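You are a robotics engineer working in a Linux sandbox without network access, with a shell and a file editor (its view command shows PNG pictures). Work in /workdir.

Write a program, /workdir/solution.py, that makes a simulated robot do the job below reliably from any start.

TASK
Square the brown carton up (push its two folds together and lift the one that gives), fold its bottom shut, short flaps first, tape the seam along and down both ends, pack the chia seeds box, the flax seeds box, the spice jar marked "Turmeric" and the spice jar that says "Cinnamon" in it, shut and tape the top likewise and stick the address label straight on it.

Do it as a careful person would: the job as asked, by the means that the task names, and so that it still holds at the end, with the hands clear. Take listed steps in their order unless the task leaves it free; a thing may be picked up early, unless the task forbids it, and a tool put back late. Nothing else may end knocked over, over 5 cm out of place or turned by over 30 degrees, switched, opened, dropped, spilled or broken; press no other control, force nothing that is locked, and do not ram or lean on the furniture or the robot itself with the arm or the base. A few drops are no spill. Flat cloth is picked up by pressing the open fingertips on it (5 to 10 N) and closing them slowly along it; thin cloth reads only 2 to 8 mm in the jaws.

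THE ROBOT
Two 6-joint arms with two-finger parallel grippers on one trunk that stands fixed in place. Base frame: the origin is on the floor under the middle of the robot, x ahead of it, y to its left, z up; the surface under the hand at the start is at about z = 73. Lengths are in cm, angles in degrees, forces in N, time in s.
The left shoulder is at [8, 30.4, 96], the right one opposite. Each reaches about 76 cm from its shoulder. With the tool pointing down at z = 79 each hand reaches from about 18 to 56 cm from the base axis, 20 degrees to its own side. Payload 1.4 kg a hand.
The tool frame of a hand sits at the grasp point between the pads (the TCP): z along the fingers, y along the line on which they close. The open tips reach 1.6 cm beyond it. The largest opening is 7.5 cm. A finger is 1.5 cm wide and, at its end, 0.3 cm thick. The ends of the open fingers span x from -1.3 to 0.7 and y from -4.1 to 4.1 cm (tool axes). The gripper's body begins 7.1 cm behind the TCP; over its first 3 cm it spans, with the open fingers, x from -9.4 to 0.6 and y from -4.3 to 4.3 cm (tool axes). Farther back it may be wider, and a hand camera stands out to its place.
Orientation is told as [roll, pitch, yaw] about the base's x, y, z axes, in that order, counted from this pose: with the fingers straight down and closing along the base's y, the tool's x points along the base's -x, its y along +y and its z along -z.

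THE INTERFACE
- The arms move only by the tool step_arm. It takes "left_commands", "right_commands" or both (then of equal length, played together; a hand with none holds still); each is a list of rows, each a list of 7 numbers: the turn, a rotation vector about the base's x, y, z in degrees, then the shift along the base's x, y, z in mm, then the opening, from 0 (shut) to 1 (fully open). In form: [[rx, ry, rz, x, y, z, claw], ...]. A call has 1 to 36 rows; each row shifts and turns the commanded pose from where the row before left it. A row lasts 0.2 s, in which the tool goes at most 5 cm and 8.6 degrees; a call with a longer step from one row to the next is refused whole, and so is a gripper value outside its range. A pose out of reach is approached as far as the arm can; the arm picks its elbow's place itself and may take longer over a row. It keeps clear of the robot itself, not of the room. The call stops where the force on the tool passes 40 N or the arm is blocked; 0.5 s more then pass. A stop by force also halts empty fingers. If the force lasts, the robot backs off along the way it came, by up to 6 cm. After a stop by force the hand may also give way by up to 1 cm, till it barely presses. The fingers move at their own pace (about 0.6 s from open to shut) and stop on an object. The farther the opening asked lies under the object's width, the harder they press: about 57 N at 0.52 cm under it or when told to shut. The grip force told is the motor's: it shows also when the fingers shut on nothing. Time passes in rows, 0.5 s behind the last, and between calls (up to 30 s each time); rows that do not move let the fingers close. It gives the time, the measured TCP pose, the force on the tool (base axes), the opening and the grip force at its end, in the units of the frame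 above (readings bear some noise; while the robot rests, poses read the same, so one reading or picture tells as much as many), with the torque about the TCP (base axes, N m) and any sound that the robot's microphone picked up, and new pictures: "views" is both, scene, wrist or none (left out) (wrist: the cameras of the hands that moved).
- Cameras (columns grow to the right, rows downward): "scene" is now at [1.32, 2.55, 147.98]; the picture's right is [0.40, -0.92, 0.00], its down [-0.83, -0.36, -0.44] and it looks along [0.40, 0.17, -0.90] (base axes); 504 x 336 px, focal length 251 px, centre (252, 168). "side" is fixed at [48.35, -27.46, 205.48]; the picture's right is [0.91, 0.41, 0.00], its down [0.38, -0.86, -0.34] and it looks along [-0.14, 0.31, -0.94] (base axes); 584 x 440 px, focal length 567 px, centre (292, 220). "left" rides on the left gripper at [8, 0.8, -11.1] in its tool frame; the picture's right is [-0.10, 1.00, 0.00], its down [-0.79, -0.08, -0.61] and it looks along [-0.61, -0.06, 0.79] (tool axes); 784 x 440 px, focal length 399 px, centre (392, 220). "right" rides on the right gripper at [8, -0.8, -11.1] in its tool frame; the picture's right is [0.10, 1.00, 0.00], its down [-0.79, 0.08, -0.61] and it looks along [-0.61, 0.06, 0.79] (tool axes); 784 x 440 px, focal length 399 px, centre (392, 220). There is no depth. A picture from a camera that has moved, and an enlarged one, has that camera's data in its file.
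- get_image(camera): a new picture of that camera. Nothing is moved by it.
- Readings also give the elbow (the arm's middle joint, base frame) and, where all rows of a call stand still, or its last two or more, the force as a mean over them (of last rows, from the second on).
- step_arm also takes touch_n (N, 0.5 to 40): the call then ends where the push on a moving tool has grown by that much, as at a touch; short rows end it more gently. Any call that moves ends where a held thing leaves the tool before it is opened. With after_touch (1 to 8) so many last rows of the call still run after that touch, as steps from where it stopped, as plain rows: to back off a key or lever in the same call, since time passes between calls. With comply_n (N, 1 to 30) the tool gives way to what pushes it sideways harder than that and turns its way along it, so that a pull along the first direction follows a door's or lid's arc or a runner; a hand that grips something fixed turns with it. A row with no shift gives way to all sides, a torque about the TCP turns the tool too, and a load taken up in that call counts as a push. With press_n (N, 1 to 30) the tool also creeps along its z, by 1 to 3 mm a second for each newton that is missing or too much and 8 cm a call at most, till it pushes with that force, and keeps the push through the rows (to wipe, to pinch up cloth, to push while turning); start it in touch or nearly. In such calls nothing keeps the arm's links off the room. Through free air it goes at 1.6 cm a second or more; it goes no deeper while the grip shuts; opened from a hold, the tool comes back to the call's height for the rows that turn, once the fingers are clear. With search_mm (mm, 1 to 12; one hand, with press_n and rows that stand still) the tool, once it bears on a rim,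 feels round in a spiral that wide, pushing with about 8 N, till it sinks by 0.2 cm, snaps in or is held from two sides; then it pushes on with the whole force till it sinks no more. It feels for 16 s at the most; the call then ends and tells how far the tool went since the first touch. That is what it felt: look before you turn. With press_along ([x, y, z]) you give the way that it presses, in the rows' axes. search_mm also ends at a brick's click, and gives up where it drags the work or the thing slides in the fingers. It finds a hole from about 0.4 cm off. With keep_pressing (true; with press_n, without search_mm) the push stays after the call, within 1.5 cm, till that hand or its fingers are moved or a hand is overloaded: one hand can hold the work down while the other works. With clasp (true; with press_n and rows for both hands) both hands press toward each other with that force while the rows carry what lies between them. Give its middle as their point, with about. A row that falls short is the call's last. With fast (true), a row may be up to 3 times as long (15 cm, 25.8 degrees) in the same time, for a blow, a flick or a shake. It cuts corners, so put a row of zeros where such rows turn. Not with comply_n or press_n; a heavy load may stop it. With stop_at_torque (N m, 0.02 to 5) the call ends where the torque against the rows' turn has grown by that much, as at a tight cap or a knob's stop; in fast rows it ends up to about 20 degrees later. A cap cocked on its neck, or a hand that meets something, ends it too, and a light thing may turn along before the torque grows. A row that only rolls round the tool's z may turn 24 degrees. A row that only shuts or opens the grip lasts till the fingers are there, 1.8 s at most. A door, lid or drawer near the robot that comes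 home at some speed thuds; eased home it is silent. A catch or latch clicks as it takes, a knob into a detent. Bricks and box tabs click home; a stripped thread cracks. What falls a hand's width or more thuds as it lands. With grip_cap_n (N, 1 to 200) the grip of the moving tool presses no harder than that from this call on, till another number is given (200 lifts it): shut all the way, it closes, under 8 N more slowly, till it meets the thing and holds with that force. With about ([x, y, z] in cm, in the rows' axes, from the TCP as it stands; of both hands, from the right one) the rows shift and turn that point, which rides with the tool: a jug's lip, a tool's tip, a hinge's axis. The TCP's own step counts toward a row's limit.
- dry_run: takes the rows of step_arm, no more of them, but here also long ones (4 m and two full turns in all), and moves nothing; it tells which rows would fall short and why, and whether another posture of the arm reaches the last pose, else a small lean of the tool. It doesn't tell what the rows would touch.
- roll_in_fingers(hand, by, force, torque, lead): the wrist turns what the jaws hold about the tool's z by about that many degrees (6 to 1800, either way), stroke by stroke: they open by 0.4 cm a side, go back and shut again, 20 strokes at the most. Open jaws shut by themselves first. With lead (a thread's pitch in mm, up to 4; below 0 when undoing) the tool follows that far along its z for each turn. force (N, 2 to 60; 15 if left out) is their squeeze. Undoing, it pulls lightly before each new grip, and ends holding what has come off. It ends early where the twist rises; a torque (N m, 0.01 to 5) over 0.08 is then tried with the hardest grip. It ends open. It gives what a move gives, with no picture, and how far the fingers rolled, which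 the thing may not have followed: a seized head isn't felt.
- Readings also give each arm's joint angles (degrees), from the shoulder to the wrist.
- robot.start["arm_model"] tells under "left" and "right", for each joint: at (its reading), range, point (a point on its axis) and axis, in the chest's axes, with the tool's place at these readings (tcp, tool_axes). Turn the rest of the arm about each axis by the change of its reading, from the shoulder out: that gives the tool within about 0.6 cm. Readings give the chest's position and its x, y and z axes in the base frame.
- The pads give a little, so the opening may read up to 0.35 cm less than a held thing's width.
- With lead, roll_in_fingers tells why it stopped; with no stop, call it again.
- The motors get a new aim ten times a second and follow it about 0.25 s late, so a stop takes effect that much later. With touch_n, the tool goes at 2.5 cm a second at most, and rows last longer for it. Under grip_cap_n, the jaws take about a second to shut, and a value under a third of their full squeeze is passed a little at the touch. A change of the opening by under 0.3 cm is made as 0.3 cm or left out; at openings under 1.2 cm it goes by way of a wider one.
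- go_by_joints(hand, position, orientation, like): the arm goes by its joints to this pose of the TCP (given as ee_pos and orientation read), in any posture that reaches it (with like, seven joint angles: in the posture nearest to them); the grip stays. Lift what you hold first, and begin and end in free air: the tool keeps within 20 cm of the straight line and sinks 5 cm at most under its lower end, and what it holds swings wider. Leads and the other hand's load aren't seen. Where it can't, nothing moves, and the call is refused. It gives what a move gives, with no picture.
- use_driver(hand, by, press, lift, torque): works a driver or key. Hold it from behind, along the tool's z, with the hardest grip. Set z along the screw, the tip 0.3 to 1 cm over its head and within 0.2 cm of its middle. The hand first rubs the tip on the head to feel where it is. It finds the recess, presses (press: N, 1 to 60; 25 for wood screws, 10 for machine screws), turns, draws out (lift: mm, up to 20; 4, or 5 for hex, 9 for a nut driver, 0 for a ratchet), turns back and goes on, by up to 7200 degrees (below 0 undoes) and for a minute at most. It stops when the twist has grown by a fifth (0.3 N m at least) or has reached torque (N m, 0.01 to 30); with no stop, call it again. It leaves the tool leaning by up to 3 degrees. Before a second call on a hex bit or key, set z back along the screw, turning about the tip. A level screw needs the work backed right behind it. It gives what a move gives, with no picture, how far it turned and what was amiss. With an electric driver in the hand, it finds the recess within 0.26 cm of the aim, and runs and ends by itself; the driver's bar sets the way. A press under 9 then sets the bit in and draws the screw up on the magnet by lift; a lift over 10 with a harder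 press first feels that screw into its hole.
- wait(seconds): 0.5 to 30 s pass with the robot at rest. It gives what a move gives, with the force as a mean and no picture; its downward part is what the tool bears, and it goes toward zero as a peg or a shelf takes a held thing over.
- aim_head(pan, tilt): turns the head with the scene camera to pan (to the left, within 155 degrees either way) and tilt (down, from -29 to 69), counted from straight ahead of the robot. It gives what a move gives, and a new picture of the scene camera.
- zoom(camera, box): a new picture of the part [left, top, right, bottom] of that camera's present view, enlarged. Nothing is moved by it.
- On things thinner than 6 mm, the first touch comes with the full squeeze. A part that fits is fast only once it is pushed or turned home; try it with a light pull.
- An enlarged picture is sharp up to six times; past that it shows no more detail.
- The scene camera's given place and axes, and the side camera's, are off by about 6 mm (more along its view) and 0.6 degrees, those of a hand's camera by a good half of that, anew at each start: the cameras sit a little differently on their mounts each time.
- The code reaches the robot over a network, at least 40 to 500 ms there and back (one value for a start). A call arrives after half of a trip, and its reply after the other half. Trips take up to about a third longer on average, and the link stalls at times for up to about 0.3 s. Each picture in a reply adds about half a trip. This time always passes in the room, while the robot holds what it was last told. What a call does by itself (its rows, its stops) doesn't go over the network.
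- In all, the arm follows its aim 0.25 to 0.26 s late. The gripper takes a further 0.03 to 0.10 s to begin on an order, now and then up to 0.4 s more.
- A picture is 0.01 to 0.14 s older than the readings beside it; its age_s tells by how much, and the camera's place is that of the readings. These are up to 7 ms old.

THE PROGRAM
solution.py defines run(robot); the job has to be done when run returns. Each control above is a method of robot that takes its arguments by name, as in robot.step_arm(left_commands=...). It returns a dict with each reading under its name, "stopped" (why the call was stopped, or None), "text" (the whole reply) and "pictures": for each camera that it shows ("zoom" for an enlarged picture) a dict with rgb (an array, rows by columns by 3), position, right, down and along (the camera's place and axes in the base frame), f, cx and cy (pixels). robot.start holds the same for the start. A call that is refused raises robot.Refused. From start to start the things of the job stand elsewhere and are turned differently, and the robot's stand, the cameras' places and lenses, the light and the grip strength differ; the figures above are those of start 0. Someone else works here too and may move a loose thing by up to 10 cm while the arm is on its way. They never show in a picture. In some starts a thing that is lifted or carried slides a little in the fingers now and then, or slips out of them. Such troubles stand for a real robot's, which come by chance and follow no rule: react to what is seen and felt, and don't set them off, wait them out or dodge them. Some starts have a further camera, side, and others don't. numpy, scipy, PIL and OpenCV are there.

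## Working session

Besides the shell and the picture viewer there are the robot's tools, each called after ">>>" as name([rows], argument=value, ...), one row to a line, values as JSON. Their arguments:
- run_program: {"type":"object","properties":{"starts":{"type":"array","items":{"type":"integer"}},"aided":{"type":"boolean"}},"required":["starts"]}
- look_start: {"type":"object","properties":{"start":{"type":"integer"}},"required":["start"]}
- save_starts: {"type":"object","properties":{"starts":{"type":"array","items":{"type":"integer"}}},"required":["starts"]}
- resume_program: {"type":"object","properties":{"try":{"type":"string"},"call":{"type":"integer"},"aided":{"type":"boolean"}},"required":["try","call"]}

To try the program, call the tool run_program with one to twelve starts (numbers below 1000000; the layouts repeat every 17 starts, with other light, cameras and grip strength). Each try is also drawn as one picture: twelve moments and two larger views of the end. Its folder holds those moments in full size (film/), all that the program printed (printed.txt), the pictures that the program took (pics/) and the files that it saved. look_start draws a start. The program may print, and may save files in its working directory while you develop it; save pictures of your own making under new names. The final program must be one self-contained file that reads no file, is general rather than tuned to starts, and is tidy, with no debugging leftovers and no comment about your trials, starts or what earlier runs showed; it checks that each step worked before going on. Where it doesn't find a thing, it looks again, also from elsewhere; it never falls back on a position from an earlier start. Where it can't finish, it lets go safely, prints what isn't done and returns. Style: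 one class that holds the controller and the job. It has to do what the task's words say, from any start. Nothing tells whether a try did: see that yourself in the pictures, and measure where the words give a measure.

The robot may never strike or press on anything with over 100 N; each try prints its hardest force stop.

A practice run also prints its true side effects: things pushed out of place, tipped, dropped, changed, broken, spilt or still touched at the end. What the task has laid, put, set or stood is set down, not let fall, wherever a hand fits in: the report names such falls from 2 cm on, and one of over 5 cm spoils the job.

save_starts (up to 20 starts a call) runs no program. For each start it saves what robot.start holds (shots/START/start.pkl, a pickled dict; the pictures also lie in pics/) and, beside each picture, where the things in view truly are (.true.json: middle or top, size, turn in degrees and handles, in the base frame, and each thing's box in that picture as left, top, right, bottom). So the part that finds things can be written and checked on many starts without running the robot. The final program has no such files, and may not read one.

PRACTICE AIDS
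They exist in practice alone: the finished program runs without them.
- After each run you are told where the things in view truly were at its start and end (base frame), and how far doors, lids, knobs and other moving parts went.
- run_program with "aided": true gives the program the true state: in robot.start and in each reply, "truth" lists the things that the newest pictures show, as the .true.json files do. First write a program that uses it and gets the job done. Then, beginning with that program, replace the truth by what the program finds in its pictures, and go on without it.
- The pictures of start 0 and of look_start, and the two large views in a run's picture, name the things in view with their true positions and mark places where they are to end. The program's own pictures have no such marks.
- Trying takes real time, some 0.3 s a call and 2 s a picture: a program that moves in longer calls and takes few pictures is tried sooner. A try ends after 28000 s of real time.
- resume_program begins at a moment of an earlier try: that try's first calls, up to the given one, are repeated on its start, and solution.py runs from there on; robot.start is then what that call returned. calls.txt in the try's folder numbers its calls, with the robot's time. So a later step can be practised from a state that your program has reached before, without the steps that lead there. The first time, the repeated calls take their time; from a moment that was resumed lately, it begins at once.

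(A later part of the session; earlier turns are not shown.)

```bash
cd /workdir && cat src/g_open.py; head -60 runs/108_start182/log.txt | cut -c1-170
```

```text
    # ------------------------------------------------------------ squaring the carton up

    def floor_room(self, places, points):
        """How far points of something flat stay from trays and card, at each of its places (x, y, yaw)."""
        points = apply(standing(*np.moveaxis(places, -1, 0), TABLE + .5), points)
        return np.min([box_distance(points, (frame, half + 99 * Z)).min(-1)
                       for frame, half in self.solids['trays'] + self.solids['card']], 0)

    def bending_room(self, places):
        """How far the flat carton's left wall will stay from the goods when bent past square, at each of its places."""
        height, across = grid(np.linspace(2, 9.5, 6), np.linspace(-1, 1, 9) * (HEIGHT / 2 + FLAP))
        wall = np.column_stack([-(LENGTH + WIDTH) / 2 - BOARD - .95 * height, across, height])
        points = apply(standing(*np.moveaxis(places, -1, 0), TABLE), wall)
        return np.min([box_distance(points, solid).min(-1) for name in THINGS for solid in self.solids[name]], 0)

    def align_carton(self):
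        """Brings the lying carton to where the arms can work on it, with the flaps of its free end towards the robot."""
        flat, soft = self.carton['skew'] < 9, self.carton['lower'].min() < 80
        if soft and self.carton['skew'] > 50:
            self.tow_carton()
            return
        half = (LENGTH + WIDTH * abs(cos(self.carton['skew']))) / 2
        u, v = grid(np.linspace(-1, 1, 11), np.linspace(-1, 1, 9))
        rim = np.column_stack([u * half, v * (HEIGHT / 2 + FLAP), 0 * u])[np.maximum(abs(u), abs(v)) == 1]
        fingers = np.array([(half + 2, side * 4.2, 0) for side in (1, -1)])

        def awkwardness(places):
            x, y, yaw = places.T
            beyond = np.maximum([2 * (abs(x - 49) - 2.7), abs(y + 17) - 15, abs(wrap(yaw + 95)) - (10 if soft else 24)], 0).sum(0)
            room = self.floor_room(places, np.vstack([rim, fingers]))
            off_middle = abs(x - 48) / 2 + abs(y + 19) / 8 + abs(wrap(yaw + 95)) / 6
            cramped = np.interp(room, (-9, .2, 1.5), (30, 1, 0)) + 2 * np.maximum(self.table_edge + 12.8 - x, 0)
            if flat:
                return beyond + off_middle + cramped + np.interp(self.bending_room(places), (-4, 1.5), (6, 0))
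            return beyond + (off_middle + cramped) / 10

        places = np.column_stack(grid(np.arange(44, 55, 1.), np.arange(-32, -5, .5), np.arange(-103, -84, 4.)))
        goal = places[awkwardness(places).argmin()]
        for attempt in range(6):
            frame = self.carton['frame']
            here = np.r_[apply(frame, carton_middle(self.carton))[:2], goal[2] + wrap(yaw_of(frame) - goal[2])]
            if np.diff(awkwardness(np.array([goal, here]))) < 1.8 + .5 * attempt:
                return
            share = np.linspace(0, 1, 13)[:, None]
            bends = np.column_stack(grid(np.arange(-6, 7, 1.5), np.arange(-6, 7, 1.5), [-20, 0, 20]))[:, None]
            ways = here + (goal - here) * share + bends * np.sin(np.pi * share)**.5
            room = np.minimum(self.floor_room(ways[:, 1:-1], rim), 1.5).mean(1)
            way = ways[np.argmax(room - np.linalg.norm(bends[:, 0] * (1, 1, .2), axis=1) / 40)]
            self.drag_carton(way[:max(2, np.cumprod(abs(way[:, 2] - here[2]) < 70).sum())])
            self.park()
            if flat:
                self.find_flat_carton(self.overview())
            else:
                self.check_carton(skew=8 * soft)
        raise Trouble('could not lay the carton straight')

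    def slide_carton(self, ways, force):
        """Presses fingertips on the carton at the second pose of their ways and takes it along to the last but one."""
        for hand, way in ways.items():
            self.travel(hand, way[0], 0, hold=0)
        self.confirm_carton()
        pushes = {}
        for hand, way in ways.items():
            heading = np.gradient(way[1:-1, :3, 3], axis=0)
            heading /= np.linalg.norm(heading, axis=1, keepdims=True) + .1
            pushes[hand] = [way[1], pushing(way[1], -force * Z),
                            *(pushing(frame, force * (.3 * ahead - Z)) for frame, ahead in zip(way[2:-1], heading[1:])),
                            pushing(way[-2], -force * Z), way[-2], way[-1]]
        self.follow(pushes, step=1.3)

    def drag_carton(self, places):
        """Slides the flat or shut carton's middle through places (x, y, yaw) under a fingertip of each hand."""
        top = max(corners(solid)[:, 2].max() for solid in carton_solids(self.carton)[::3])
        level, spread, force = (TABLE + 2 * BOARD, 9.5, 5) if self.carton['skew'] <= 50 else (top, 5.3, 4)
        places = np.concatenate([places[:1], places, places[-1:]])
        frames = standing(*(places - (0, 0, places[[0, -1], 2].mean())).T, level)
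        roll, lean, slant = grid(np.arange(0, 360, 45), [15, 30], [0, .25, .5, .9])
        ways, other = {}, ()
        for hand, side in SIDE.items():
            tips = apply(frames, spread * side * Y)
            tips[[0, -1], 2] = top + 4
            grips = tool(np.column_stack([slant, -side * sin(lean), -cos(lean)]), X, np.zeros(3)) @ turn(Z, roll)
            ways[hand] = self.choose('drag the carton', hand, shift(tips) @ grips[:, None], self.obstacles(['carton', 'table']),
                                     (lean - 15) / 40 + slant, opening=0, other=other)
            other = self.along(hand, ways[hand], 0)
        self.slide_carton(ways, force)
        change = places[-1] - places[0]
        self.carton = moved(self.carton, change * (1, 1, 0), change[2])

    def tow_carton(self):
        """Pulls the open tube into reach by its lowest flap, as it would shear under a push from above.

        It trails the fingertips, so a pull to the side also turns it.
        """
        for _ in range(3):
            (x, y), yaw = self.carton['frame'][:2, 3], yaw_of(self.carton['frame'])
            if 44.7 < x < 52.7 and -27 < y < -2 and -104 < yaw < -79:
                return
            aside = np.clip(np.clip(wrap(yaw + 90), -8, 8), -22 - y, -3 - y)
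            offsets = np.outer([0, 0, .25, .5, .75, 1, 1], (1.3 * (49 - x), aside, 0))
            spots = apply(self.carton['frame'], (0, -WIDTH / 2, HEIGHT / 2 + FLAP - 1.3)) + offsets
            spots[[0, -1]] += 2.5 * (Z - X)
            panels = moving_panels([moved(self.carton, offset) for offset in offsets])
            around = self.obstacles(['carton', 'table']) + [panel for (_, wall), panel in panels.items() if wall != NEAR]
            ways, cost = self.pin_poses(spots, [40, 36, 32, 27])
            self.slide_carton({'left': self.choose('tow the carton', 'left', ways, around, cost, opening=0)}, 3.5)
            self.carton = moved(self.carton, .65 * offsets[-1], -aside)
            self.check_carton(skew=8)

    def fold_tip(self, carton, angle):
        """Where fingertips touch the lying carton's right wall, just under its upper fold, at a skew."""
        below = np.interp(angle, (36, 110), (.25, 1.5))
        return apply(carton['frame'], (LENGTH / 2 + .8 + WIDTH * cos(angle), WIDTH * (sin(angle) - .5) - BOARD - below, 0))

    def pin_poses(self, tips, leans):
        """Rows of poses in which the left fingertips come down on the lying carton's lowest flap from the robot's side."""
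        e, up, near = self.carton['frame'][:3, :3].T
        slant, lean = grid([-.2, -.05, .1, .25, .4], leans)
        along = np.outer(slant, e) - np.outer(sin(lean), near) - np.outer(cos(lean), up)
        return tool(along[:, None], -e, np.array(tips)), abs(slant - .25) + abs(lean - leans[0]) / 15

    def fold_poses(self, tips):
        """Rows of poses in which the open right fingers push the lying carton's fold."""
        e, up, _ = self.carton['frame'][:3, :3].T
        slant = np.array([-.3, -.15, .05, .2, .35])
        return tool((np.outer(slant, e) - up)[:, None], -e, np.array(tips)), 2 * abs(slant - .05)

    def start_opening(self, extra_steps):
        """Holds the left fold's lower layer and pushes the right fold towards it, lifting it as it gives."""
        e, up, near = self.carton['frame'][:3, :3].T
        strip = apply(self.carton['frame'], (0, -WIDTH / 2 - BOARD, HEIGHT / 2 + FLAP))
        angles = (2, 6, 10, 15, 20, 28, 35, 42)
        tips = [self.fold_tip(self.carton, angle) for angle in angles]
        behind = tips[0] + .7 * e - .1 * up
        around = self.obstacles(['carton', 'table', 'trays'])
        ways, cost = self.pin_poses([strip + 4 * up, strip], [18])
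        above, pin = self.choose('hold the flat carton', 'left', ways, around, cost, opening=0, other=())
        ways, cost = self.fold_poses([behind + 5 * up, behind, *tips, self.fold_tip(self.carton, 20) + 2 * e])
        way = self.choose('push the fold', 'right', ways, around, cost, opening=FULL_OPENING, other=self.along('left', pin, 0))
        self.travel('right', way[0], FULL_OPENING, hold=0)
        self.travel('left', above, 0, hold=0)
        self.confirm_carton()
        pin = self.pin_strip(pin, near, extra_steps)
        self.move('right', way[1], step=1, hold=2)
        self.move('right', *(pushing(frame, -6 * e) for frame in way[2:-1]), step=.5, hold=8)
        self.move('right', pushing(way[-3], -3 * e), way[-1], shift(5 * up) @ way[-1], step=1)
        self.move('left', pin, shift(2 * near + 2 * up) @ pin, step=1)
        self.carton['skew'] = 18

    def pin_strip(self, edge, outwards, extra_steps):
        """Steps the left fingertips off the upper layer on to the narrow strip of the lower one that stands out."""
        levels = []
        for offset in np.r_[-1.2, np.arange(-.45, 1.2, .14)]:
            frame = shift(offset * outwards) @ edge
            self.move('left', shift(1.8 * Z) @ frame, frame, step=.5)
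            levels.append(self.fingertip('left')[2])
            self.note('probe', offset, (self.fingertip('left') - apply(edge, TIP * Z)) @ outwards, levels[-1] - TABLE)
            if sum(level < levels[0] - .25 for level in levels) > extra_steps:
                self.move('left', pushing(shift(.2 * Z) @ frame, -12 * Z), hold=2)
                self.note('pinned', (self.fingertip('left') - apply(edge, TIP * Z)) @ outwards, self.fingertip('left')[2] - TABLE)
                return shift(.2 * Z) @ frame
            self.move('left', shift(1.8 * Z) @ frame, step=1, hold=0)
        raise Trouble('did not feel the edge of the flat carton')

    def overbend(self):
        """Pushes the half open carton well past square, as its creases spring back."""
        carton = self.carton
        e, up, near = carton['frame'][:3, :3].T
        goods = [solid for name in THINGS for solid in self.solids[name]]
        for needed in np.arange(0, 9, .5):
            bent = carton_panels(dict(carton, frame=shift(needed * e) @ carton['frame'], skew=135))
            points = np.concatenate([np.linspace(*edge, 15) for edge in outline(bent.values())[0]])
            if min(box_distance(points, solid).min() for solid in goods) > 1.2:
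                break
        slide = max(needed, np.clip(carton['frame'][1, 3] + 16, 0, 5))
        self.note('slide', needed, slide)
        angles = np.linspace(carton['skew'], 134, 12)
        slides = np.interp(angles, (max(55, angles[0]), 107), (0, slide))[:, None] * e
        spot = apply(carton['frame'], (1, -WIDTH / 2, HEIGHT / 2 + FLAP - .9))
        above = spot + 3.5 * near + 2.5 * up
        around = self.obstacles(['carton', 'table', 'trays'])
        ways, cost = self.pin_poses([above, spot + up, *(spot + slides), above + slides[-1]], [40, 36, 32])
        pin = self.choose('hold the carton down', 'left', ways, around, cost, opening=0, other=())
        tips = [self.fold_tip(carton, angle) for angle in angles] + slides
        back = [self.fold_tip(carton, angle) + slides[-1] for angle in (115, 100, 85, 70)]
        ways, cost = self.fold_poses([tips[0] + 2.5 * e + 4 * up, tips[0] + 2.5 * e, *tips, *back, back[-1] + 1.5 * (e + up)])
        way = self.choose('push the fold', 'right', ways, around, cost, opening=FULL_OPENING, other=self.along('left', pin[-2], 0))
        self.travel('left', pin[0], 0, hold=0)
        self.travel('right', way[0], FULL_OPENING, hold=0)
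        self.confirm_carton()
        self.follow({'left': [pin[1], pin[2], pushing(pin[2], -12 * up)], 'right': [way[1]] * 3}, step=1)
        drag = (3.5 + 1.3 * min(needed, 3)) * np.minimum(np.linalg.norm(np.diff(slides, axis=0, prepend=0), axis=1) * 3, 1)
        pushes = [(cos(angle) * up * (angle > 90) - sin(angle) * e) * np.interp(angle, (100, 134), (3, 5.5)) for angle in angles]
        self.follow({'left': [pushing(frame, pull * e - 12 * up) for frame, pull in zip(pin[2:], drag)],
                     'right': [pushing(frame, push) for frame, push in zip(way[2:-5], pushes)]}, step=1)
        self.call('wait', seconds=12)
        self.move('right', *way[-5:], step=1.5)
        self.move('left', *pin[-2:], step=1)
        self.carton = dict(carton, frame=shift(slides[-1]) @ carton['frame'], skew=88)

    def square_up(self):
        """Opens the flat carton to a square tube that lies on its front wall."""
        for attempt in range(9):
            if self.carton['skew'] > 86:
                return
            self.align_carton()
            if self.carton['skew'] < 9:
                self.start_opening(extra_steps=attempt % 3)
            else:
                self.overbend()
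            self.check_carton(skew=8)
        if self.carton['skew'] < 78:
            raise Trouble('could not square the carton up')
   cal 0.05 [ 0.05  0.07 -0.49 -0.02 -0.38 -0.  ] []
   found label 0.45 [ 49.07  35.26 245.88] (9.0, 5.8, 7.5)
   found chia seeds box 0.46 [ 40.23  28.19 158.58] (5.6, 3.6, 7.4)
   found flax seeds box 0.38 [ 50.12  23.82 151.36] (5.6, 3.6, 7.4)
   found turmeric jar 0.41 [36.43 19.96 -0.  ] (4.1, 4.1, 7.4)
   found cinnamon jar 0.35 [45.92 15.75 -0.03] (4.1, 4.1, 7.4)
   cal 0.05 [ 0.12  0.07 -0.49  0.07 -0.41  0.05] [-0.01 -0.01  0.02 -0.  ]
   found label 0.45 [ 49.25  35.25 245.86] (9.0, 5.8, 7.5)
   found chia seeds box 0.46 [ 40.4   28.19 158.8 ] (5.6, 3.6, 7.4)
   found flax seeds box 0.38 [ 50.28  23.81 151.5 ] (5.6, 3.6, 7.4)
   found turmeric jar 0.41 [36.58 19.93 -0.01] (4.1, 4.1, 7.4)
   found cinnamon jar 0.36 [46.09 15.71  0.05] (4.1, 4.1, 7.4)
[66] 00looktablover t=150 real=213 cpu=31
   confirm carton 0.36 720
   overlap 0.5540093
   confirm carton 0.41 704
   overlap 0.56353563
   confirm carton 0.51 331
   overlap 0.30538753
[94] in ['square_up', 'start_opening', 'confirm_carton']
   TROUBLE the carton is no longer where it was
   found label 0.45 [ 49.25  35.25 245.85] (9.0, 5.8, 7.5)
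   found chia seeds box 0.46 [ 40.4   28.2  158.86] (5.6, 3.6, 7.4)
   found flax seeds box 0.38 [ 50.3   23.81 151.45] (5.6, 3.6, 7.4)
   found turmeric jar 0.41 [36.58 19.93  0.01] (4.1, 4.1, 7.4)
   found cinnamon jar 0.36 [46.09 15.71  0.01] (4.1, 4.1, 7.4)
  SEARCH q=1.31 at [50.  -9.2 79.8] yaw -95.5 skew 4 up [ 0.  0. -0. -0.] [107]  
   confirm carton 0.51 331
   overlap 0.24553655
[111] in ['square_up', 'start_opening', 'confirm_carton']
   TROUBLE the carton is no longer where it was
   found label 0.46 [ 49.25  35.24 245.86] (9.0, 5.8, 7.5)
   found chia seeds box 0.46 [ 40.39  28.19 158.65] (5.6, 3.6, 7.4)
   found flax seeds box 0.38 [ 50.3   23.8  151.37] (5.6, 3.6, 7.4)
   found turmeric jar 0.41 [36.59 19.95 -0.13] (4.1, 4.1, 7.4)
   found cinnamon jar 0.36 [46.09 15.72 -0.01] (4.1, 4.1, 7.4)
  SEARCH q=1.32 at [50.  -9.2 79.8] yaw -95.6 skew 4 up [ 0.  0. -0. -0.] [124]  
   confirm carton 0.52 334
   overlap 0.31389213
[127] in ['square_up', 'start_opening', 'confirm_carton']
   TROUBLE the carton is no longer where it was
   found label 0.46 [ 49.25  35.25 245.89] (9.0, 5.8, 7.5)
   found chia seeds box 0.46 [ 40.39  28.19 158.86] (5.6, 3.6, 7.4)
   found flax seeds box 0.38 [ 50.31  23.8  151.43] (5.6, 3.6, 7.4)
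   found turmeric jar 0.41 [36.59 19.94 -0.01] (4.1, 4.1, 7.4)
   found cinnamon jar 0.36 [46.08 15.71 -0.01] (4.1, 4.1, 7.4)
  SEARCH q=1.34 at [50.  -9.2 79.8] yaw -95.6 skew 4 up [ 0.  0. -0. -0.] [141]  
   confirm carton 0.52 342
   overlap 0.30697685
[145] in ['square_up', 'start_opening', 'confirm_carton']
   TROUBLE the carton is no longer where it was
   found label 0.45 [ 49.25  35.21 245.94] (9.0, 5.8, 7.5)
   found chia seeds box 0.46 [ 40.4   28.19 158.68] (5.6, 3.6, 7.4)
   found flax seeds box 0.38 [ 50.31  23.81 151.48] (5.6, 3.6, 7.4)
   found turmeric jar 0.41 [36.57 19.93 -0.02] (4.1, 4.1, 7.4)
   found cinnamon jar 0.35 [46.09 15.72  0.02] (4.1, 4.1, 7.4)
  SEARCH q=1.32 at [50.  -9.2 79.8] yaw -95.6 skew 4 up [ 0.  0. -0.  0.] [158]  
   confirm carton 0.47 357
   overlap 0.46770534
   pinned -0.33 0.26
```

```bash
cd /workdir && python3 - <<'E'
import glob,re
R=[]
for f in sorted(glob.glob('runs/*/log.txt')):
    L=open(f).read().splitlines()
    for i,l in enumerate(L):
        m=re.match(r'\s+confirm carton (\S+) (\d+)',l)
        if m:
            n=L[i+1] if i+1<len(L) else ''
            o=re.match(r'\s+overlap (\S+)',n)
            R.append((float(o[1]) if o else -1,float(m[1]),int(m[2]),f[5:-8],i))
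print(len(R))
for r in sorted(R)[:0]: print(r)
print([r[1:] for r in R if r[0]==-1 and r[3]>='085'])
S=[r for r in R if r[0]>-1]
for r in sorted(S)[:25]: print(r)
print('low q'); 
for r in sorted(S,key=lambda r:r[1])[:12]: print(r)
E
grep -n "def overlap" -A12 src/b_vision.py; grep -n "def paleness" -A8 src/*.py; sed -n 60,140p runs/108_start182/log.txt | grep -v found | cut -c1-150
```

```text
1467
[]
(0.24553655, 0.51, 331, '108_start182', 27)
(0.2500843, 0.13, 630, '079_start37', 125)
(0.30538753, 0.51, 331, '108_start182', 17)
(0.30697685, 0.52, 342, '108_start182', 47)
(0.31389213, 0.52, 334, '108_start182', 37)
(0.31798378, 0.48, 333, '108_start182', 72)
(0.38894442, 0.56, 268, '108_start182', 62)
(0.43321547, 0.38, 460, '098_start161', 122)
(0.46770534, 0.47, 357, '108_start182', 57)
(0.51401603, 0.37, 571, '083_start75', 33)
(0.5171185, 0.29, 497, '098_start161', 118)
(0.52160865, 0.46, 364, '108_start182', 66)
(0.5335881, 0.38, 495, '100_start167', 49)
(0.5469291, 0.4, 473, '083_start75', 118)
(0.5540093, 0.36, 720, '108_start182', 13)
(0.56353563, 0.41, 704, '108_start182', 15)
(0.6091406, 0.38, 506, '098_start161', 45)
(0.62979877, 0.38, 567, '087_start97', 35)
(0.66029817, 0.31, 675, '100_start167', 46)
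(0.66907334, 0.44, 512, '098_start154', 114)
(0.68840736, 0.43, 529, '098_start154', 46)
(0.6905114, 0.34, 852, '083_start75', 108)
(0.694251, 0.27, 686, '098_start161', 41)
(0.7167235, 0.33, 191, '079_start49', 126)
(0.7192202, 0.41, 462, '098_start164', 114)
low q
(0.2500843, 0.13, 630, '079_start37', 125)
(0.8312967, 0.13, 645, '079_start37', 130)
(0.90201324, 0.16, 716, '100_start169', 28)
(0.852224, 0.18, 662, '079_start37', 30)
(0.8797606, 0.18, 740, '079_start37', 135)
(0.8573867, 0.2, 765, '079_start37', 140)
(0.9442034, 0.2, 745, '082_start56', 16)
(0.8281993, 0.2, 687, '087_start98', 35)
(0.91661936, 0.21, 554, '108_start181', 67)
(0.81448066, 0.22, 688, '079_start47', 59)
(0.85582143, 0.22, 683, '087_start151', 88)
(0.7739343, 0.22, 578, '100_start167', 72)
153:def overlap(picture, solids):
154-    """How well boxes cover the pixels of a picture that look like them, and no others; 1 at best."""
155-    inside, likeness = silhouette(picture, solids), picture['likeness']
156-    depth = (solids[0][0][:3, 3] - picture['position']) @ picture['along']
157-    away = cv2.distanceTransform((~inside).astype(np.uint8), cv2.DIST_L2, 3) * depth / picture['f']
158-    around = (away > .45) & (away < 3.5)
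159-    return (likeness[inside].sum() - likeness[around].clip(0, 1).sum()) / (abs(likeness[inside]).sum() + 50)
160-
161-
162-def slide_over(picture, solids):
163-    """The level shift that lays boxes best over the pixels that look like them."""
164-    mask, middle = silhouette(picture, solids), np.mean([frame[:3, 3] for frame, _ in solids], 0)
165-    left, top, width, height = cv2.boundingRect(mask.astype(np.uint8))
src/e_calibrate.py:93:    def paleness(self, image):
src/e_calibrate.py-94-        """0 for the table's wood, about .35 for the carton and 1 for the trays."""
src/e_calibrate.py-95-        return (image[..., 1] - self.wood[1]) / .57
   pinned -0.33 0.26
  m q=1.24 at [50.6 -9.9 79.8] yaw -95.0 skew 5 up [ 0.  0. -0.  0.] [175]  
  SEARCH q=1.32 at [50.7 -9.9 79.8] yaw -94.8 skew 4 up [ 0.  0.  0. -0.] [179]  
   confirm carton 0.56 268
   overlap 0.38894442
   pinned 0.27 0.04
  m q=1.28 at [50.7 -7.  79.8] yaw -93.6 skew 4 up [ 0.  0.  0. -0.] [208]  
   confirm carton 0.46 364
   overlap 0.52160865
   pinned 0.05 0.00
  m q=1.33 at [52.1 -4.6 79.8] yaw -95.1 skew 4 up [-0.  0.  0. -0.] [233]  
   confirm carton 0.42 637
   overlap 0.8444998
   confirm carton 0.48 333
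   overlap 0.31798378
[250] in ['square_up', 'start_opening', 'confirm_carton']
   TROUBLE the carton is no longer where it was
Gave up: the carton is no longer where it was. Not done: square the carton up, stand the carton bottom up, fold the short bottom flaps, fold the long 
```

```bash
cd /workdir && for f in runs/{083,09*,10*}_start*/log.txt; do awk -v n=$(basename $(dirname $f)) '/pinned/{p=$2" "$3; w=1} w&&/ skew /{for(i=1;i<=NF;i++) if($i=="skew") s=$(i+1); printf "%s[%s ->%s] ", (k++?"":n" "), p, s; w=0} END{if(k)print ""}' $f; done | sed 's/_start/:/' | paste - - | cut -c1-220
```

```text
083:68 [0.33 0.16 ->19] 	083:69 [0.18 0.24 ->18] 
083:70 [0.33 0.20 ->19] 	083:71 [0.19 0.11 ->17] 
083:72 [0.44 0.23 ->18] 	083:75 [-0.11 0.20 ->19] 
083:76 [0.02 0.11 ->18] 	083:79 [0.01 0.13 ->19] 
083:80 [0.06 0.17 ->19] 	083:81 [-0.16 0.27 ->18] 
083:82 [0.15 0.20 ->18] 	083:83 [-0.04 0.21 ->20] 
098:153 [0.01 0.18 ->17] 	098:154 [0.20 0.21 ->19] 
098:155 [0.33 0.21 ->20] 	098:156 [0.26 0.15 ->17] 
098:157 [0.54 0.16 ->18] 	098:158 [0.11 0.22 ->19] 
098:159 [0.07 0.12 ->18] 	098:160 [0.19 0.24 ->18] 
098:161 [0.14 0.04 ->17] 	098:162 [0.09 0.12 ->18] 
098:163 [-0.12 0.21 ->5] [-0.17 0.18 ->5] [-0.16 0.15 ->5] [-0.24 0.21 ->5] [-0.23 0.20 ->19] 	098:164 [0.27 0.18 ->19] 
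100:165 [0.05 0.18 ->19] 	100:166 [0.45 0.15 ->18] 
100:167 [-0.18 0.17 ->19] 	100:168 [-0.06 0.20 ->19] 
100:169 [0.57 0.19 ->18] 	100:170 [0.28 0.21 ->18] 
100:171 [0.23 0.18 ->18] 	100:172 [0.54 0.15 ->18] 
100:173 [0.03 0.09 ->17] 	100:174 [0.42 0.23 ->18] 
100:175 [0.06 0.11 ->19] 	100:176 [0.32 0.12 ->17] 
108:177 [0.29 0.20 ->18] 	108:178 [0.01 0.13 ->18] 
108:179 [-0.19 0.12 ->19] 	108:180 [0.01 0.21 ->19] 
108:181 [0.24 0.17 ->19] 	108:182 [-0.33 0.26 ->5] [0.27 0.04 ->4] [0.05 0.00 ->4] 
108:183 [0.15 0.23 ->18] 	108:184 [-0.10 0.24 ->18] 
108:185 [0.08 0.17 ->20] 	108:186 [0.20 0.17 ->18] 
108:187 [0.43 0.19 ->19] 	108:188 [0.15 0.17 ->19] 
```

```bash
cd /workdir; grep -n "BOARD" src/b_models.py | head -5; cat dev/su.py; grep -h -B12 pinned runs/*/log.txt runs/*/printed.txt | grep -E "probe|pinned" | tail -40
```

```text
4:LENGTH, WIDTH, HEIGHT, BOARD, FLAP, FLUTE = 18., 13., 9.6, .35, 6.5, .772
19:    crease = HEIGHT / 2 - BOARD * (wall % 2)
26:        half, crease = (WIDTH if wall % 2 else LENGTH) / 2, HEIGHT / 2 - BOARD * (wall % 2)
27:        panels['wall', wall] = box(frame, (-half, -BOARD, -crease), (half, 0, crease))
30:                                     (.2 - half, -BOARD, 0), (half - .2, 0, FLAP))
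def run(robot):
    b = Dev(robot); b.verbose = True
    follow = b.follow
    def logged(ways, **o):
        r = follow(ways, **o)
        inv = np.linalg.inv(c0['frame']); h = 'left'
        print('tip', apply(inv, b.fingertip(h)).round(1), 'aim', apply(inv @ b.aim[h][0], TIP * Z).round(1), 'w %.1f' % b.width(h), end=' '); b.tell()
        return r
    c0 = b.carton; b.follow = logged
    try: b.set_upright(FOLDING_PLACE)
    except Trouble as e: print(e)
   pinned -0.12 0.21
   pinned -0.17 0.18
   pinned -0.16 0.15
   pinned -0.24 0.21
   pinned -0.23 0.20
   pinned 0.27 0.18
   pinned 0.05 0.18
   pinned 0.45 0.15
   pinned -0.18 0.17
   pinned -0.06 0.20
   pinned 0.57 0.19
   pinned 0.28 0.21
   pinned 0.23 0.18
   pinned 0.54 0.15
   pinned 0.03 0.09
   pinned 0.42 0.23
   pinned 0.06 0.11
   pinned 0.32 0.12
   pinned 0.29 0.20
   pinned 0.01 0.13
   pinned -0.19 0.12
   pinned 0.01 0.21
   pinned 0.24 0.17
   pinned -0.33 0.26
   pinned 0.27 0.04
   pinned 0.05 0.00
   pinned 0.15 0.23
   pinned -0.10 0.24
   pinned 0.08 0.17
   pinned 0.20 0.17
   pinned 0.43 0.19
   pinned 0.15 0.17
   probe -1.20 -1.05 1.14
   probe -0.45 -0.62 1.14
   probe -0.31 -0.62 1.15
   probe -0.17 -0.59 1.15
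   probe -0.03 -0.43 1.13
   probe 0.11 -0.25 0.88
   pinned -0.01 0.23
   pinned 0.10 0.13
```

```bash
cd /workdir && grep -n "self.confirm(" src/*.py && cat tools/ed.py && cat > /tmp/e.py <<'E'
from tools.ed import sub
sub('src/f_survey.py', '''        """Makes sure, with the hands already near, that a thing has not been moved. Returns the picture."""''',
 '''        """Makes sure, with the hands already near, that a thing has not been moved. Returns the picture and the fit."""''')
sub('src/f_survey.py', '''            raise Trouble(f'the {name} is no longer where it was')
        return picture
''', '''            raise Trouble(f'the {name} is no longer where it was')
        return picture, quality
''')
sub('src/f_survey.py', '''        share = overlap(self.for_carton(self.confirm('carton', solids, model)), solids)
        self.note('overlap', share)
        if share < .35:
''', '''        picture, quality = self.confirm('carton', solids, model)
        share = overlap(self.for_carton(picture), solids)
        self.note('overlap', share)
        if max(share, quality) < .35 - self.whim / 2:
''')
E
PYTHONPATH=. python3 /tmp/e.py && cat > dev/pin.py <<'E'
def run(robot):
    b = Dev(robot); note = b.note
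    b.note = lambda *a: print('  ', a[0], np.round(a[1:], 2)) if a[0] == 'probe' else note(*a)
    b.align_carton()
    pin = b.pin_strip
    def pinning(*a):
        r = pin(*a); shots.append(b.call('get_image', camera='left')['pictures']['left']['rgb']); return r
    shots = []; b.pin_strip = pinning
    for k in range(3):
        b.start_opening(k); b.check_carton(skew=8)
        if b.carton['skew'] > 9: break
        b.align_carton()
    keep('shots', [{'rgb': s} for s in shots])
E
./build dev/pin.py runs/108_start182/st_0066*
```

```text
src/f_survey.py:255:        share = overlap(self.for_carton(self.confirm('carton', solids, model)), solids)
src/j_gun.py:27:        self.confirm('tape gun', self.solids['tape gun'], lambda change: gun_model(change @ standing(*place, GUN_LEVEL)))
def sub(path, old, new, count=1):
    path='/workdir/src/'+path if not path.startswith(('/','dev','src','tools')) else path
    s=open(path).read()
    assert s.count(old)>=1, ('missing', path, old[:60])
    assert count!=1 or s.count(old)==1, ('ambiguous', path, old[:60])
    open(path,'w').write(s.replace(old,new))
```

>>> resume_program(try="108_start182", call=66)

```text
start 182: the program ran to its end; ended at 290 s after 54 calls; force stops 0; side effects: none; picture: runs/111_start182/film.png
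truly, at the start (base frame, cm): brown carton middle [40.8, -10.3, 73.2], turned 5.0 degrees; chia seeds box middle [40.4, 27.9, 77.2], turned -20.0 degrees; brown carton inside top [41.2, -14.5, 79.8], turned 5.0 degrees; flax seeds box middle [50.2, 23.5, 77.2], turned -29.0 degrees; spice jar middle [37.2, 20.0, 77.0], turned -14.0 degrees; spice jar middle [46.8, 15.8, 77.0], turned -32.0 degrees; address label middle [49.3, 35.0, 81.0], turned -24.0 degrees; brown carton left top flap middle [37.7, -2.8, 73.8], turned to 0.0 degrees (shut 90.0, open 0.0); brown carton left wall middle [38.3, -10.5, 73.8], turned to 2.0 degrees (shut 90.0, open 0.0); brown carton front top flap middle [40.1, -2.2, 73.2], turned to 0.0 degrees (shut 90.0, open 0.0); brown carton left bottom flap middle [39.0, -18.3, 73.8], turned to 0.0 degrees (shut 90.0, open 0.0); brown carton front bottom flap middle [41.5, -18.4, 73.2], turned to 0.0 degrees (shut 90.0, open 0.0); lid middle [37.2, 20.0, 79.9], turned -14.0 degrees; label feeder middle [50.8, 38.5, 77.2], turned -24.0 degrees; lid middle [46.8, 15.8, 79.9], turned -32.0 degrees; brown carton back top flap middle [53.1, -1.1, 74.0], turned to 0.0 degrees (shut 90.0, open 0.0)
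truly, at the end (base frame, cm): chia seeds box middle [40.4, 27.9, 77.2], turned -20.0 degrees; brown carton inside top [46.3, -8.6, 79.9], turned -94.0 degrees; flax seeds box middle [50.2, 23.5, 77.2], turned -29.0 degrees; spice jar middle [37.2, 20.0, 77.0], turned -14.0 degrees; spice jar middle [46.8, 15.8, 77.0], turned -32.0 degrees; address label middle [49.3, 35.0, 81.0], turned -24.0 degrees; red tape gun middle [42.9, -46.7, 76.4], turned 3.0 degrees; parcel fittings tray middle [43.0, -47.2, 73.4], turned -87.0 degrees; label feeder middle [50.8, 38.5, 77.2], turned -24.0 degrees; lid middle [37.2, 20.0, 79.9], turned -14.0 degrees
truly, parts that move: brown carton left top flap turns from 90 (shut) to 0 (open) degrees: 0 at the start, 0 to 0.5 on the way, 0.4 at the end; brown carton left wall turns from 90 (shut) to 0 (open) degrees: 2 at the start, 2 to 38.4 on the way, 15.1 at the end; brown carton front top flap turns from 90 (shut) to 0 (open) degrees: 0 at the start, 0 to 0.1 on the way, 0.1 at the end; brown carton left bottom flap turns from 90 (shut) to 0 (open) degrees: 0 at the start, 0 to 0.5 on the way, 0.5 at the end; brown carton front bottom flap turns from 90 (shut) to 0 (open) degrees: 0 at the start, 0 to 0 on the way, -0 at the end; brown carton back top flap turns from 90 (shut) to 0 (open) degrees: 0 at the start, 0 to 0 on the way, 0 at the end; brown carton back wall turns from 90 (shut) to 0 (open) degrees: 178 at the start, 141.6 to 178 on the way, 164.9 at the end; brown carton back bottom flap turns from 90 (shut) to 0 (open) degrees: 0 at the start, 0 to 0.6 on the way, 0.4 at the end
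   confirm carton 0.36 725
   overlap 0.52143174
   confirm carton 0.42 705
   overlap 0.56461567
   confirm carton 0.48 329
   overlap 0.28506544
   probe [-1.2  -1.35  1.14]
   probe [-0.45 -0.74  1.11]
   probe [-0.31 -0.73  1.08]
   probe [-0.17 -0.62  1.09]
   probe [-0.03 -0.42  1.01]
   probe [ 0.11 -0.33  1.  ]
   probe [ 0.25 -0.22  0.52]
   pinned 0.06 0.18
  m q=1.20 at [50.5 -8.9 79.8] yaw -94.0 skew 17 up [-0. -0.  0.  0.] [115]  
  SEARCH q=1.31 at [50.5 -8.9 79.8] yaw -93.9 skew 17 up [-0. -0.  0.  0.] [120]
```

```bash
cd /workdir && ls runs | grep start163; ls runs/098_start163 | grep st_ | head -3; grep -h -E "pinned|probe" runs/099*163/log.txt | head -20; cat > dev/pin.py <<'E'
def run(robot):
    b = Dev(robot); note = b.note
    b.note = lambda *a: print(np.round(a[2:], 2), end='') if a[0] == 'probe' else a[0] in ('confirm', 'overlap') or note(*a)
    b.align_carton()
    pin = b.pin_strip
    def pinning(*a):
        r = pin(*a); shots.append(b.call('get_image', camera='left')['pictures']['left']['rgb']); return r
    shots = []; b.pin_strip = pinning
    for k in (0, 0, 0, 1):
        b.start_opening(k); b.check_carton(skew=8)
        if b.carton['skew'] > 9: break
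        b.align_carton()
    keep('shots', [{'rgb': s} for s in shots])
E
./build dev/pin.py $(ls runs/098_start163/st_* | head -1)
```

```text
098_start163
st_0066_00looktablover.pkl
st_0230_01squaup.pkl
st_0244_02stanbottup.pklgrep: runs/099*163/log.txt: No such file or directory
```

>>> resume_program(try="098_start163", call=66)

```text
start 163: the program ran to its end; ended at 312 s after 36 calls; force stops 0; side effects: none; picture: runs/112_start163/film.png
truly, at the start (base frame, cm): brown carton middle [40.4, -20.5, 73.2], turned -105.0 degrees; chia seeds box middle [41.2, 14.2, 77.2], turned -85.0 degrees; brown carton inside top [36.4, -19.4, 79.8], turned -105.0 degrees; flax seeds box middle [41.4, 3.5, 77.2], turned -94.0 degrees; spice jar middle [32.7, 13.8, 77.0], turned -79.0 degrees; spice jar middle [32.9, 3.3, 77.0], turned -97.0 degrees; address label middle [51.4, 9.2, 81.0], turned -89.0 degrees; lid middle [32.9, 3.3, 79.9], turned -97.0 degrees; lid middle [32.7, 13.8, 79.9], turned -79.0 degrees; parcel parts tray middle [45.3, 9.1, 73.4], turned -89.0 degrees; brown carton left bottom flap middle [33.6, -16.0, 73.8], turned to 0.0 degrees (shut 90.0, open 0.0); brown carton front bottom flap middle [32.6, -18.3, 73.2], turned to 0.0 degrees (shut 90.0, open 0.0); label feeder middle [55.2, 9.3, 77.2], turned -89.0 degrees; brown carton left wall middle [41.1, -18.1, 73.8], turned to 2.0 degrees (shut 90.0, open 0.0); brown carton back bottom flap middle [29.1, -30.8, 74.0], turned to 0.0 degrees (shut 90.0, open 0.0); brown carton back wall middle [37.0, -33.0, 74.0], turned to 178.0 degrees (shut 90.0, open 0.0)
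truly, at the end (base frame, cm): brown carton middle [47.8, -18.8, 73.2], turned -94.0 degrees; chia seeds box middle [41.2, 14.2, 77.2], turned -85.0 degrees; brown carton inside top [43.6, -18.5, 79.9], turned -94.0 degrees; flax seeds box middle [41.4, 3.5, 77.2], turned -94.0 degrees; spice jar middle [32.7, 13.8, 77.0], turned -79.0 degrees; spice jar middle [32.9, 3.3, 77.0], turned -97.0 degrees; address label middle [51.4, 9.2, 81.0], turned -89.0 degrees; red tape gun middle [44.1, -57.9, 76.4], turned 2.0 degrees; parcel fittings tray middle [44.2, -58.4, 73.4], turned -88.0 degrees; brown carton right bottom flap middle [39.0, -33.5, 75.0], turned to -0.0 degrees (shut 90.0, open 0.0); brown carton back bottom flap middle [38.8, -30.7, 77.2], turned to 0.0 degrees (shut 90.0, open 0.0); brown carton right wall middle [46.7, -34.1, 75.0], turned to 16.2 degrees (shut 90.0, open 0.0); brown carton back wall middle [46.9, -31.2, 77.2], turned to 163.8 degrees (shut 90.0, open 0.0)
truly, parts that move: brown carton left bottom flap turns from 90 (shut) to 0 (open) degrees: 0 at the start, 0 to 0.5 on the way, 0.5 at the end; brown carton front bottom flap turns from 90 (shut) to 0 (open) degrees: 0 at the start, 0 to 0 on the way, -0 at the end; brown carton left wall turns from 90 (shut) to 0 (open) degrees: 2 at the start, 2 to 39.7 on the way, 16.2 at the end; brown carton back bottom flap turns from 90 (shut) to 0 (open) degrees: 0 at the start, 0 to 0 on the way, 0 at the end; brown carton back wall turns from 90 (shut) to 0 (open) degrees: 178 at the start, 140.3 to 178 on the way, 163.8 at the end; brown carton left top flap turns from 90 (shut) to 0 (open) degrees: 0 at the start, 0 to 0 on the way, 0 at the end; brown carton front top flap turns from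 90 (shut) to 0 (open) degrees: 0 at the start, 0 to 0 on the way, 0 at the end; brown carton back top flap turns from 90 (shut) to 0 (open) degrees: 0 at the start, 0 to 0 on the way, 0 at the end
[-1.32  1.16][-0.87  1.12][-0.75  1.1 ][-0.58  1.05][-0.48  0.53]   pinned -0.28 0.20
  m q=1.33 at [ 48.4 -18.7  79.8] yaw -94.1 skew 19 up [-0.  0.  0. -0.] [102]
```

```bash
cd /workdir && sed -n 158,176p runs/108_start182/calls.txt | tr '\n' ';'; echo; grep -E "pinned|skew" runs/098_start163/log.txt | head -4 | cut -c1-100; sed -n 70,100p runs/098_start163/calls.txt | tr '\n' ';'; cat > dev/rd.py <<'E'
def run(robot):
    b = Dev(robot); b.reading = robot.start
    print('level', b.fingertip('left')[2] - TABLE)
    keep('shots', [{'rgb': b.call('zoom', camera='left', box=[292, 100, 492, 240])['pictures']['zoom']['rgb']}])
E
./build dev/rd.py runs/108_start182/st_0066*
```

```text
158 388.1 s zoom;159 401.4 s step_arm;160 408.3 s step_arm;161 408.3 s zoom;162 411.3 s step_arm;163 412.3 s step_arm;164 414.3 s step_arm;165 415.3 s step_arm;166 417.0 s step_arm;167 419.0 s step_arm;168 421.0 s step_arm;169 428.4 s step_arm;170 432.0 s step_arm;171 434.3 s step_arm;172 439.0 s step_arm;173 443.4 s step_arm;174 447.2 s step_arm;175 447.2 s zoom;176 448.5 s zoom;
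   pinned -0.12 0.21
  m q=1.33 at [ 47.9 -15.6  79.8] yaw -93.9 skew 5 up [ 0.  0.  0. -0.] [103]  C=[47.3, -15.9, 73.2]
   pinned -0.17 0.18
  m q=1.33 at [ 48.3 -16.1  79.8] yaw -93.2 skew 5 up [ 0.  0. -0. -0.] [128]  C=[47.7, -16.4, 73.2]
70 229.9 s step_arm;71 237.1 s step_arm;72 243.7 s step_arm;73 244.2 s zoom;74 244.9 s zoom;75 245.6 s zoom;76 246.4 s zoom;77 247.1 s zoom;78 247.8 s zoom;79 251.2 s step_arm;80 255.0 s step_arm;81 263.3 s step_arm;82 263.7 s zoom;83 267.3 s step_arm;84 268.7 s step_arm;85 271.1 s step_arm;86 272.4 s step_arm;87 274.6 s step_arm;88 276.0 s step_arm;89 278.2 s step_arm;90 279.5 s step_arm;91 281.7 s step_arm;92 283.1 s step_arm;93 285.3 s step_arm;94 287.6 s step_arm;95 290.0 s step_arm;96 297.8 s step_arm;97 301.8 s step_arm;98 304.5 s step_arm;99 310.3 s step_arm;100 315.7 s step_arm;
```

>>> resume_program(try="108_start182", call=166)

```text
start 182: the program ran to its end; ended at 417 s after 1 calls; force stops 0; side effects: kit carton front bottom is still touched; picture: runs/113_start182/film.png
truly, at the start (base frame, cm): brown carton middle [40.8, -10.3, 73.2], turned 5.0 degrees; chia seeds box middle [40.4, 27.9, 77.2], turned -20.0 degrees; brown carton inside top [41.2, -14.5, 79.8], turned 5.0 degrees; flax seeds box middle [50.2, 23.5, 77.2], turned -29.0 degrees; spice jar middle [37.2, 20.0, 77.0], turned -14.0 degrees; spice jar middle [46.8, 15.8, 77.0], turned -32.0 degrees; address label middle [49.3, 35.0, 81.0], turned -24.0 degrees; brown carton left top flap middle [37.7, -2.8, 73.8], turned to 0.0 degrees (shut 90.0, open 0.0); brown carton left wall middle [38.3, -10.5, 73.8], turned to 2.0 degrees (shut 90.0, open 0.0); brown carton front top flap middle [40.1, -2.2, 73.2], turned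 to 0.0 degrees (shut 90.0, open 0.0); brown carton left bottom flap middle [39.0, -18.3, 73.8], turned to 0.0 degrees (shut 90.0, open 0.0); brown carton front bottom flap middle [41.5, -18.4, 73.2], turned to 0.0 degrees (shut 90.0, open 0.0); lid middle [37.2, 20.0, 79.9], turned -14.0 degrees; label feeder middle [50.8, 38.5, 77.2], turned -24.0 degrees; lid middle [46.8, 15.8, 79.9], turned -32.0 degrees; brown carton back top flap middle [53.1, -1.1, 74.0], turned to 0.0 degrees (shut 90.0, open 0.0)
truly, at the end (base frame, cm): chia seeds box middle [40.4, 27.9, 77.2], turned -20.0 degrees; brown carton inside top [46.5, -9.7, 79.9], turned -95.0 degrees; flax seeds box middle [50.2, 23.5, 77.2], turned -29.0 degrees; spice jar middle [37.2, 20.0, 77.0], turned -14.0 degrees; spice jar middle [46.8, 15.8, 77.0], turned -32.0 degrees; address label middle [49.3, 35.0, 81.0], turned -24.0 degrees; brown carton front bottom flap middle [42.6, -9.3, 73.2], turned to -0.0 degrees (shut 90.0, open 0.0); brown carton left bottom flap middle [43.2, -6.9, 73.8], turned to 0.5 degrees (shut 90.0, open 0.0); brown carton back wall middle [49.6, -23.0, 74.0], turned to 178.0 degrees (shut 90.0, open 0.0); brown carton left wall middle [51.0, -7.5, 73.8], turned to 2.0 degrees (shut 90.0, open 0.0); brown carton back bottom flap middle [41.5, -22.3, 74.0], turned to 0.5 degrees (shut 90.0, open 0.0); brown carton back top flap middle [57.7, -23.7, 74.0], turned to 0.0 degrees (shut 90.0, open 0.0); red tape gun middle [42.9, -46.7, 76.4], turned 3.0 degrees; parcel fittings tray middle [43.0, -47.2, 73.4], turned -87.0 degrees; brown carton left top flap middle [58.7, -8.2, 73.8], turned to 0.4 degrees (shut 90.0, open 0.0); brown carton front top flap middle [58.8, -10.7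, 73.2], turned to 0.0 degrees (shut 90.0, open 0.0)
truly, parts that move: brown carton left top flap turns from 90 (shut) to 0 (open) degrees: 0 at the start, 0 to 0.5 on the way, 0.4 at the end; brown carton left wall turns from 90 (shut) to 0 (open) degrees: 2 at the start, 2 to 2 on the way, 2 at the end; brown carton front top flap turns from 90 (shut) to 0 (open) degrees: 0 at the start, 0 to 0 on the way, 0 at the end; brown carton left bottom flap turns from 90 (shut) to 0 (open) degrees: 0 at the start, 0 to 0.5 on the way, 0.5 at the end; brown carton front bottom flap turns from 90 (shut) to 0 (open) degrees: 0 at the start, 0 to 0 on the way, -0 at the end; brown carton back top flap turns from 90 (shut) to 0 (open) degrees: 0 at the start, 0 to 0 on the way, 0 at the end; brown carton back wall turns from 90 (shut) to 0 (open) degrees: 178 at the start, 178 to 178 on the way, 178 at the end; brown carton back bottom flap turns from 90 (shut) to 0 (open) degrees: 0 at the start, 0 to 0.6 on the way, 0.5 at the end
level 0.6149490760155203
```

```bash
cd /workdir && cat > dev/rd.py <<'E'
def run(robot):
    b = Dev(robot); b.reading = robot.start
    print('tips', [b.fingertip(h) - TABLE * Z for h in SIDE], [b.reading[h + '_contact_force'] for h in SIDE])
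    keep('shots', [{'rgb': b.call('get_image', camera=h)['pictures'][h]['rgb']} for h in SIDE] + [{'rgb': b.photo(b.fingertip(h)[None], 5)['rgb']} for h in SIDE])
E
./build dev/rd.py runs/108_start182/st_0066*
```

```text
(no output)
```

>>> resume_program(try="108_start182", call=169)

```text
start 182: the program ran to its end; ended at 429 s after 4 calls; force stops 0; side effects: kit carton front bottom is still touched; picture: runs/114_start182/film.png
truly, at the start (base frame, cm): brown carton middle [40.8, -10.3, 73.2], turned 5.0 degrees; chia seeds box middle [40.4, 27.9, 77.2], turned -20.0 degrees; brown carton inside top [41.2, -14.5, 79.8], turned 5.0 degrees; flax seeds box middle [50.2, 23.5, 77.2], turned -29.0 degrees; spice jar middle [37.2, 20.0, 77.0], turned -14.0 degrees; spice jar middle [46.8, 15.8, 77.0], turned -32.0 degrees; address label middle [49.3, 35.0, 81.0], turned -24.0 degrees; brown carton left top flap middle [37.7, -2.8, 73.8], turned to 0.0 degrees (shut 90.0, open 0.0); brown carton left wall middle [38.3, -10.5, 73.8], turned to 2.0 degrees (shut 90.0, open 0.0); brown carton front top flap middle [40.1, -2.2, 73.2], turned to 0.0 degrees (shut 90.0, open 0.0); brown carton left bottom flap middle [39.0, -18.3, 73.8], turned to 0.0 degrees (shut 90.0, open 0.0); brown carton front bottom flap middle [41.5, -18.4, 73.2], turned to 0.0 degrees (shut 90.0, open 0.0); lid middle [37.2, 20.0, 79.9], turned -14.0 degrees; label feeder middle [50.8, 38.5, 77.2], turned -24.0 degrees; lid middle [46.8, 15.8, 79.9], turned -32.0 degrees; brown carton back top flap middle [53.1, -1.1, 74.0], turned to 0.0 degrees (shut 90.0, open 0.0)
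truly, at the end (base frame, cm): brown carton middle [50.7, -10.0, 73.2], turned -95.0 degrees; chia seeds box middle [40.4, 27.9, 77.2], turned -20.0 degrees; brown carton inside top [46.5, -9.6, 79.9], turned -95.0 degrees; flax seeds box middle [50.2, 23.5, 77.2], turned -29.0 degrees; spice jar middle [37.2, 20.0, 77.0], turned -14.0 degrees; spice jar middle [46.8, 15.8, 77.0], turned -32.0 degrees; address label middle [49.3, 35.0, 81.0], turned -24.0 degrees; brown carton front bottom flap middle [42.6, -9.3, 73.2], turned to -0.0 degrees (shut 90.0, open 0.0); brown carton left bottom flap middle [43.2, -6.8, 73.8], turned to 0.5 degrees (shut 90.0, open 0.0); brown carton back wall middle [49.7, -22.9, 74.0], turned to 178.0 degrees (shut 90.0, open 0.0); brown carton back bottom flap middle [41.6, -22.3, 74.0], turned to 0.5 degrees (shut 90.0, open 0.0); brown carton left wall middle [50.9, -7.5, 73.8], turned to 2.0 degrees (shut 90.0, open 0.0); brown carton back top flap middle [57.8, -23.6, 74.0], turned to 0.0 degrees (shut 90.0, open 0.0); brown carton left top flap middle [58.6, -8.1, 73.8], turned to 0.4 degrees (shut 90.0, open 0.0); brown carton front top flap middle [58.8, -10.6, 73.2], turned to 0.0 degrees (shut 90.0, open 0.0); red tape gun middle [42.9, -46.7, 76.4], turned 3.0 degrees
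truly, parts that move: brown carton left top flap turns from 90 (shut) to 0 (open) degrees: 0 at the start, 0 to 0.4 on the way, 0.4 at the end; brown carton left wall turns from 90 (shut) to 0 (open) degrees: 2 at the start, 2 to 2 on the way, 2 at the end; brown carton front top flap turns from 90 (shut) to 0 (open) degrees: 0 at the start, 0 to 0 on the way, 0 at the end; brown carton left bottom flap turns from 90 (shut) to 0 (open) degrees: 0 at the start, 0 to 0.5 on the way, 0.5 at the end; brown carton front bottom flap turns from 90 (shut) to 0 (open) degrees: 0 at the start, 0 to 0 on the way, -0 at the end; brown carton back top flap turns from 90 (shut) to 0 (open) degrees: 0 at the start, 0 to 0 on the way, 0 at the end; brown carton back wall turns from 90 (shut) to 0 (open) degrees: 178 at the start, 178 to 178 on the way, 178 at the end; brown carton back bottom flap turns from 90 (shut) to 0 (open) degrees: 0.5 at the start, 0.5 to 0.5 on the way, 0.5 at the end
tips [array([39.11, -8.2 ,  0.27]), array([ 48.52, -25.37,   7.93])] [[1.0, -0.2, 12.3], [-1.0, -0.1, -1.8]]
```

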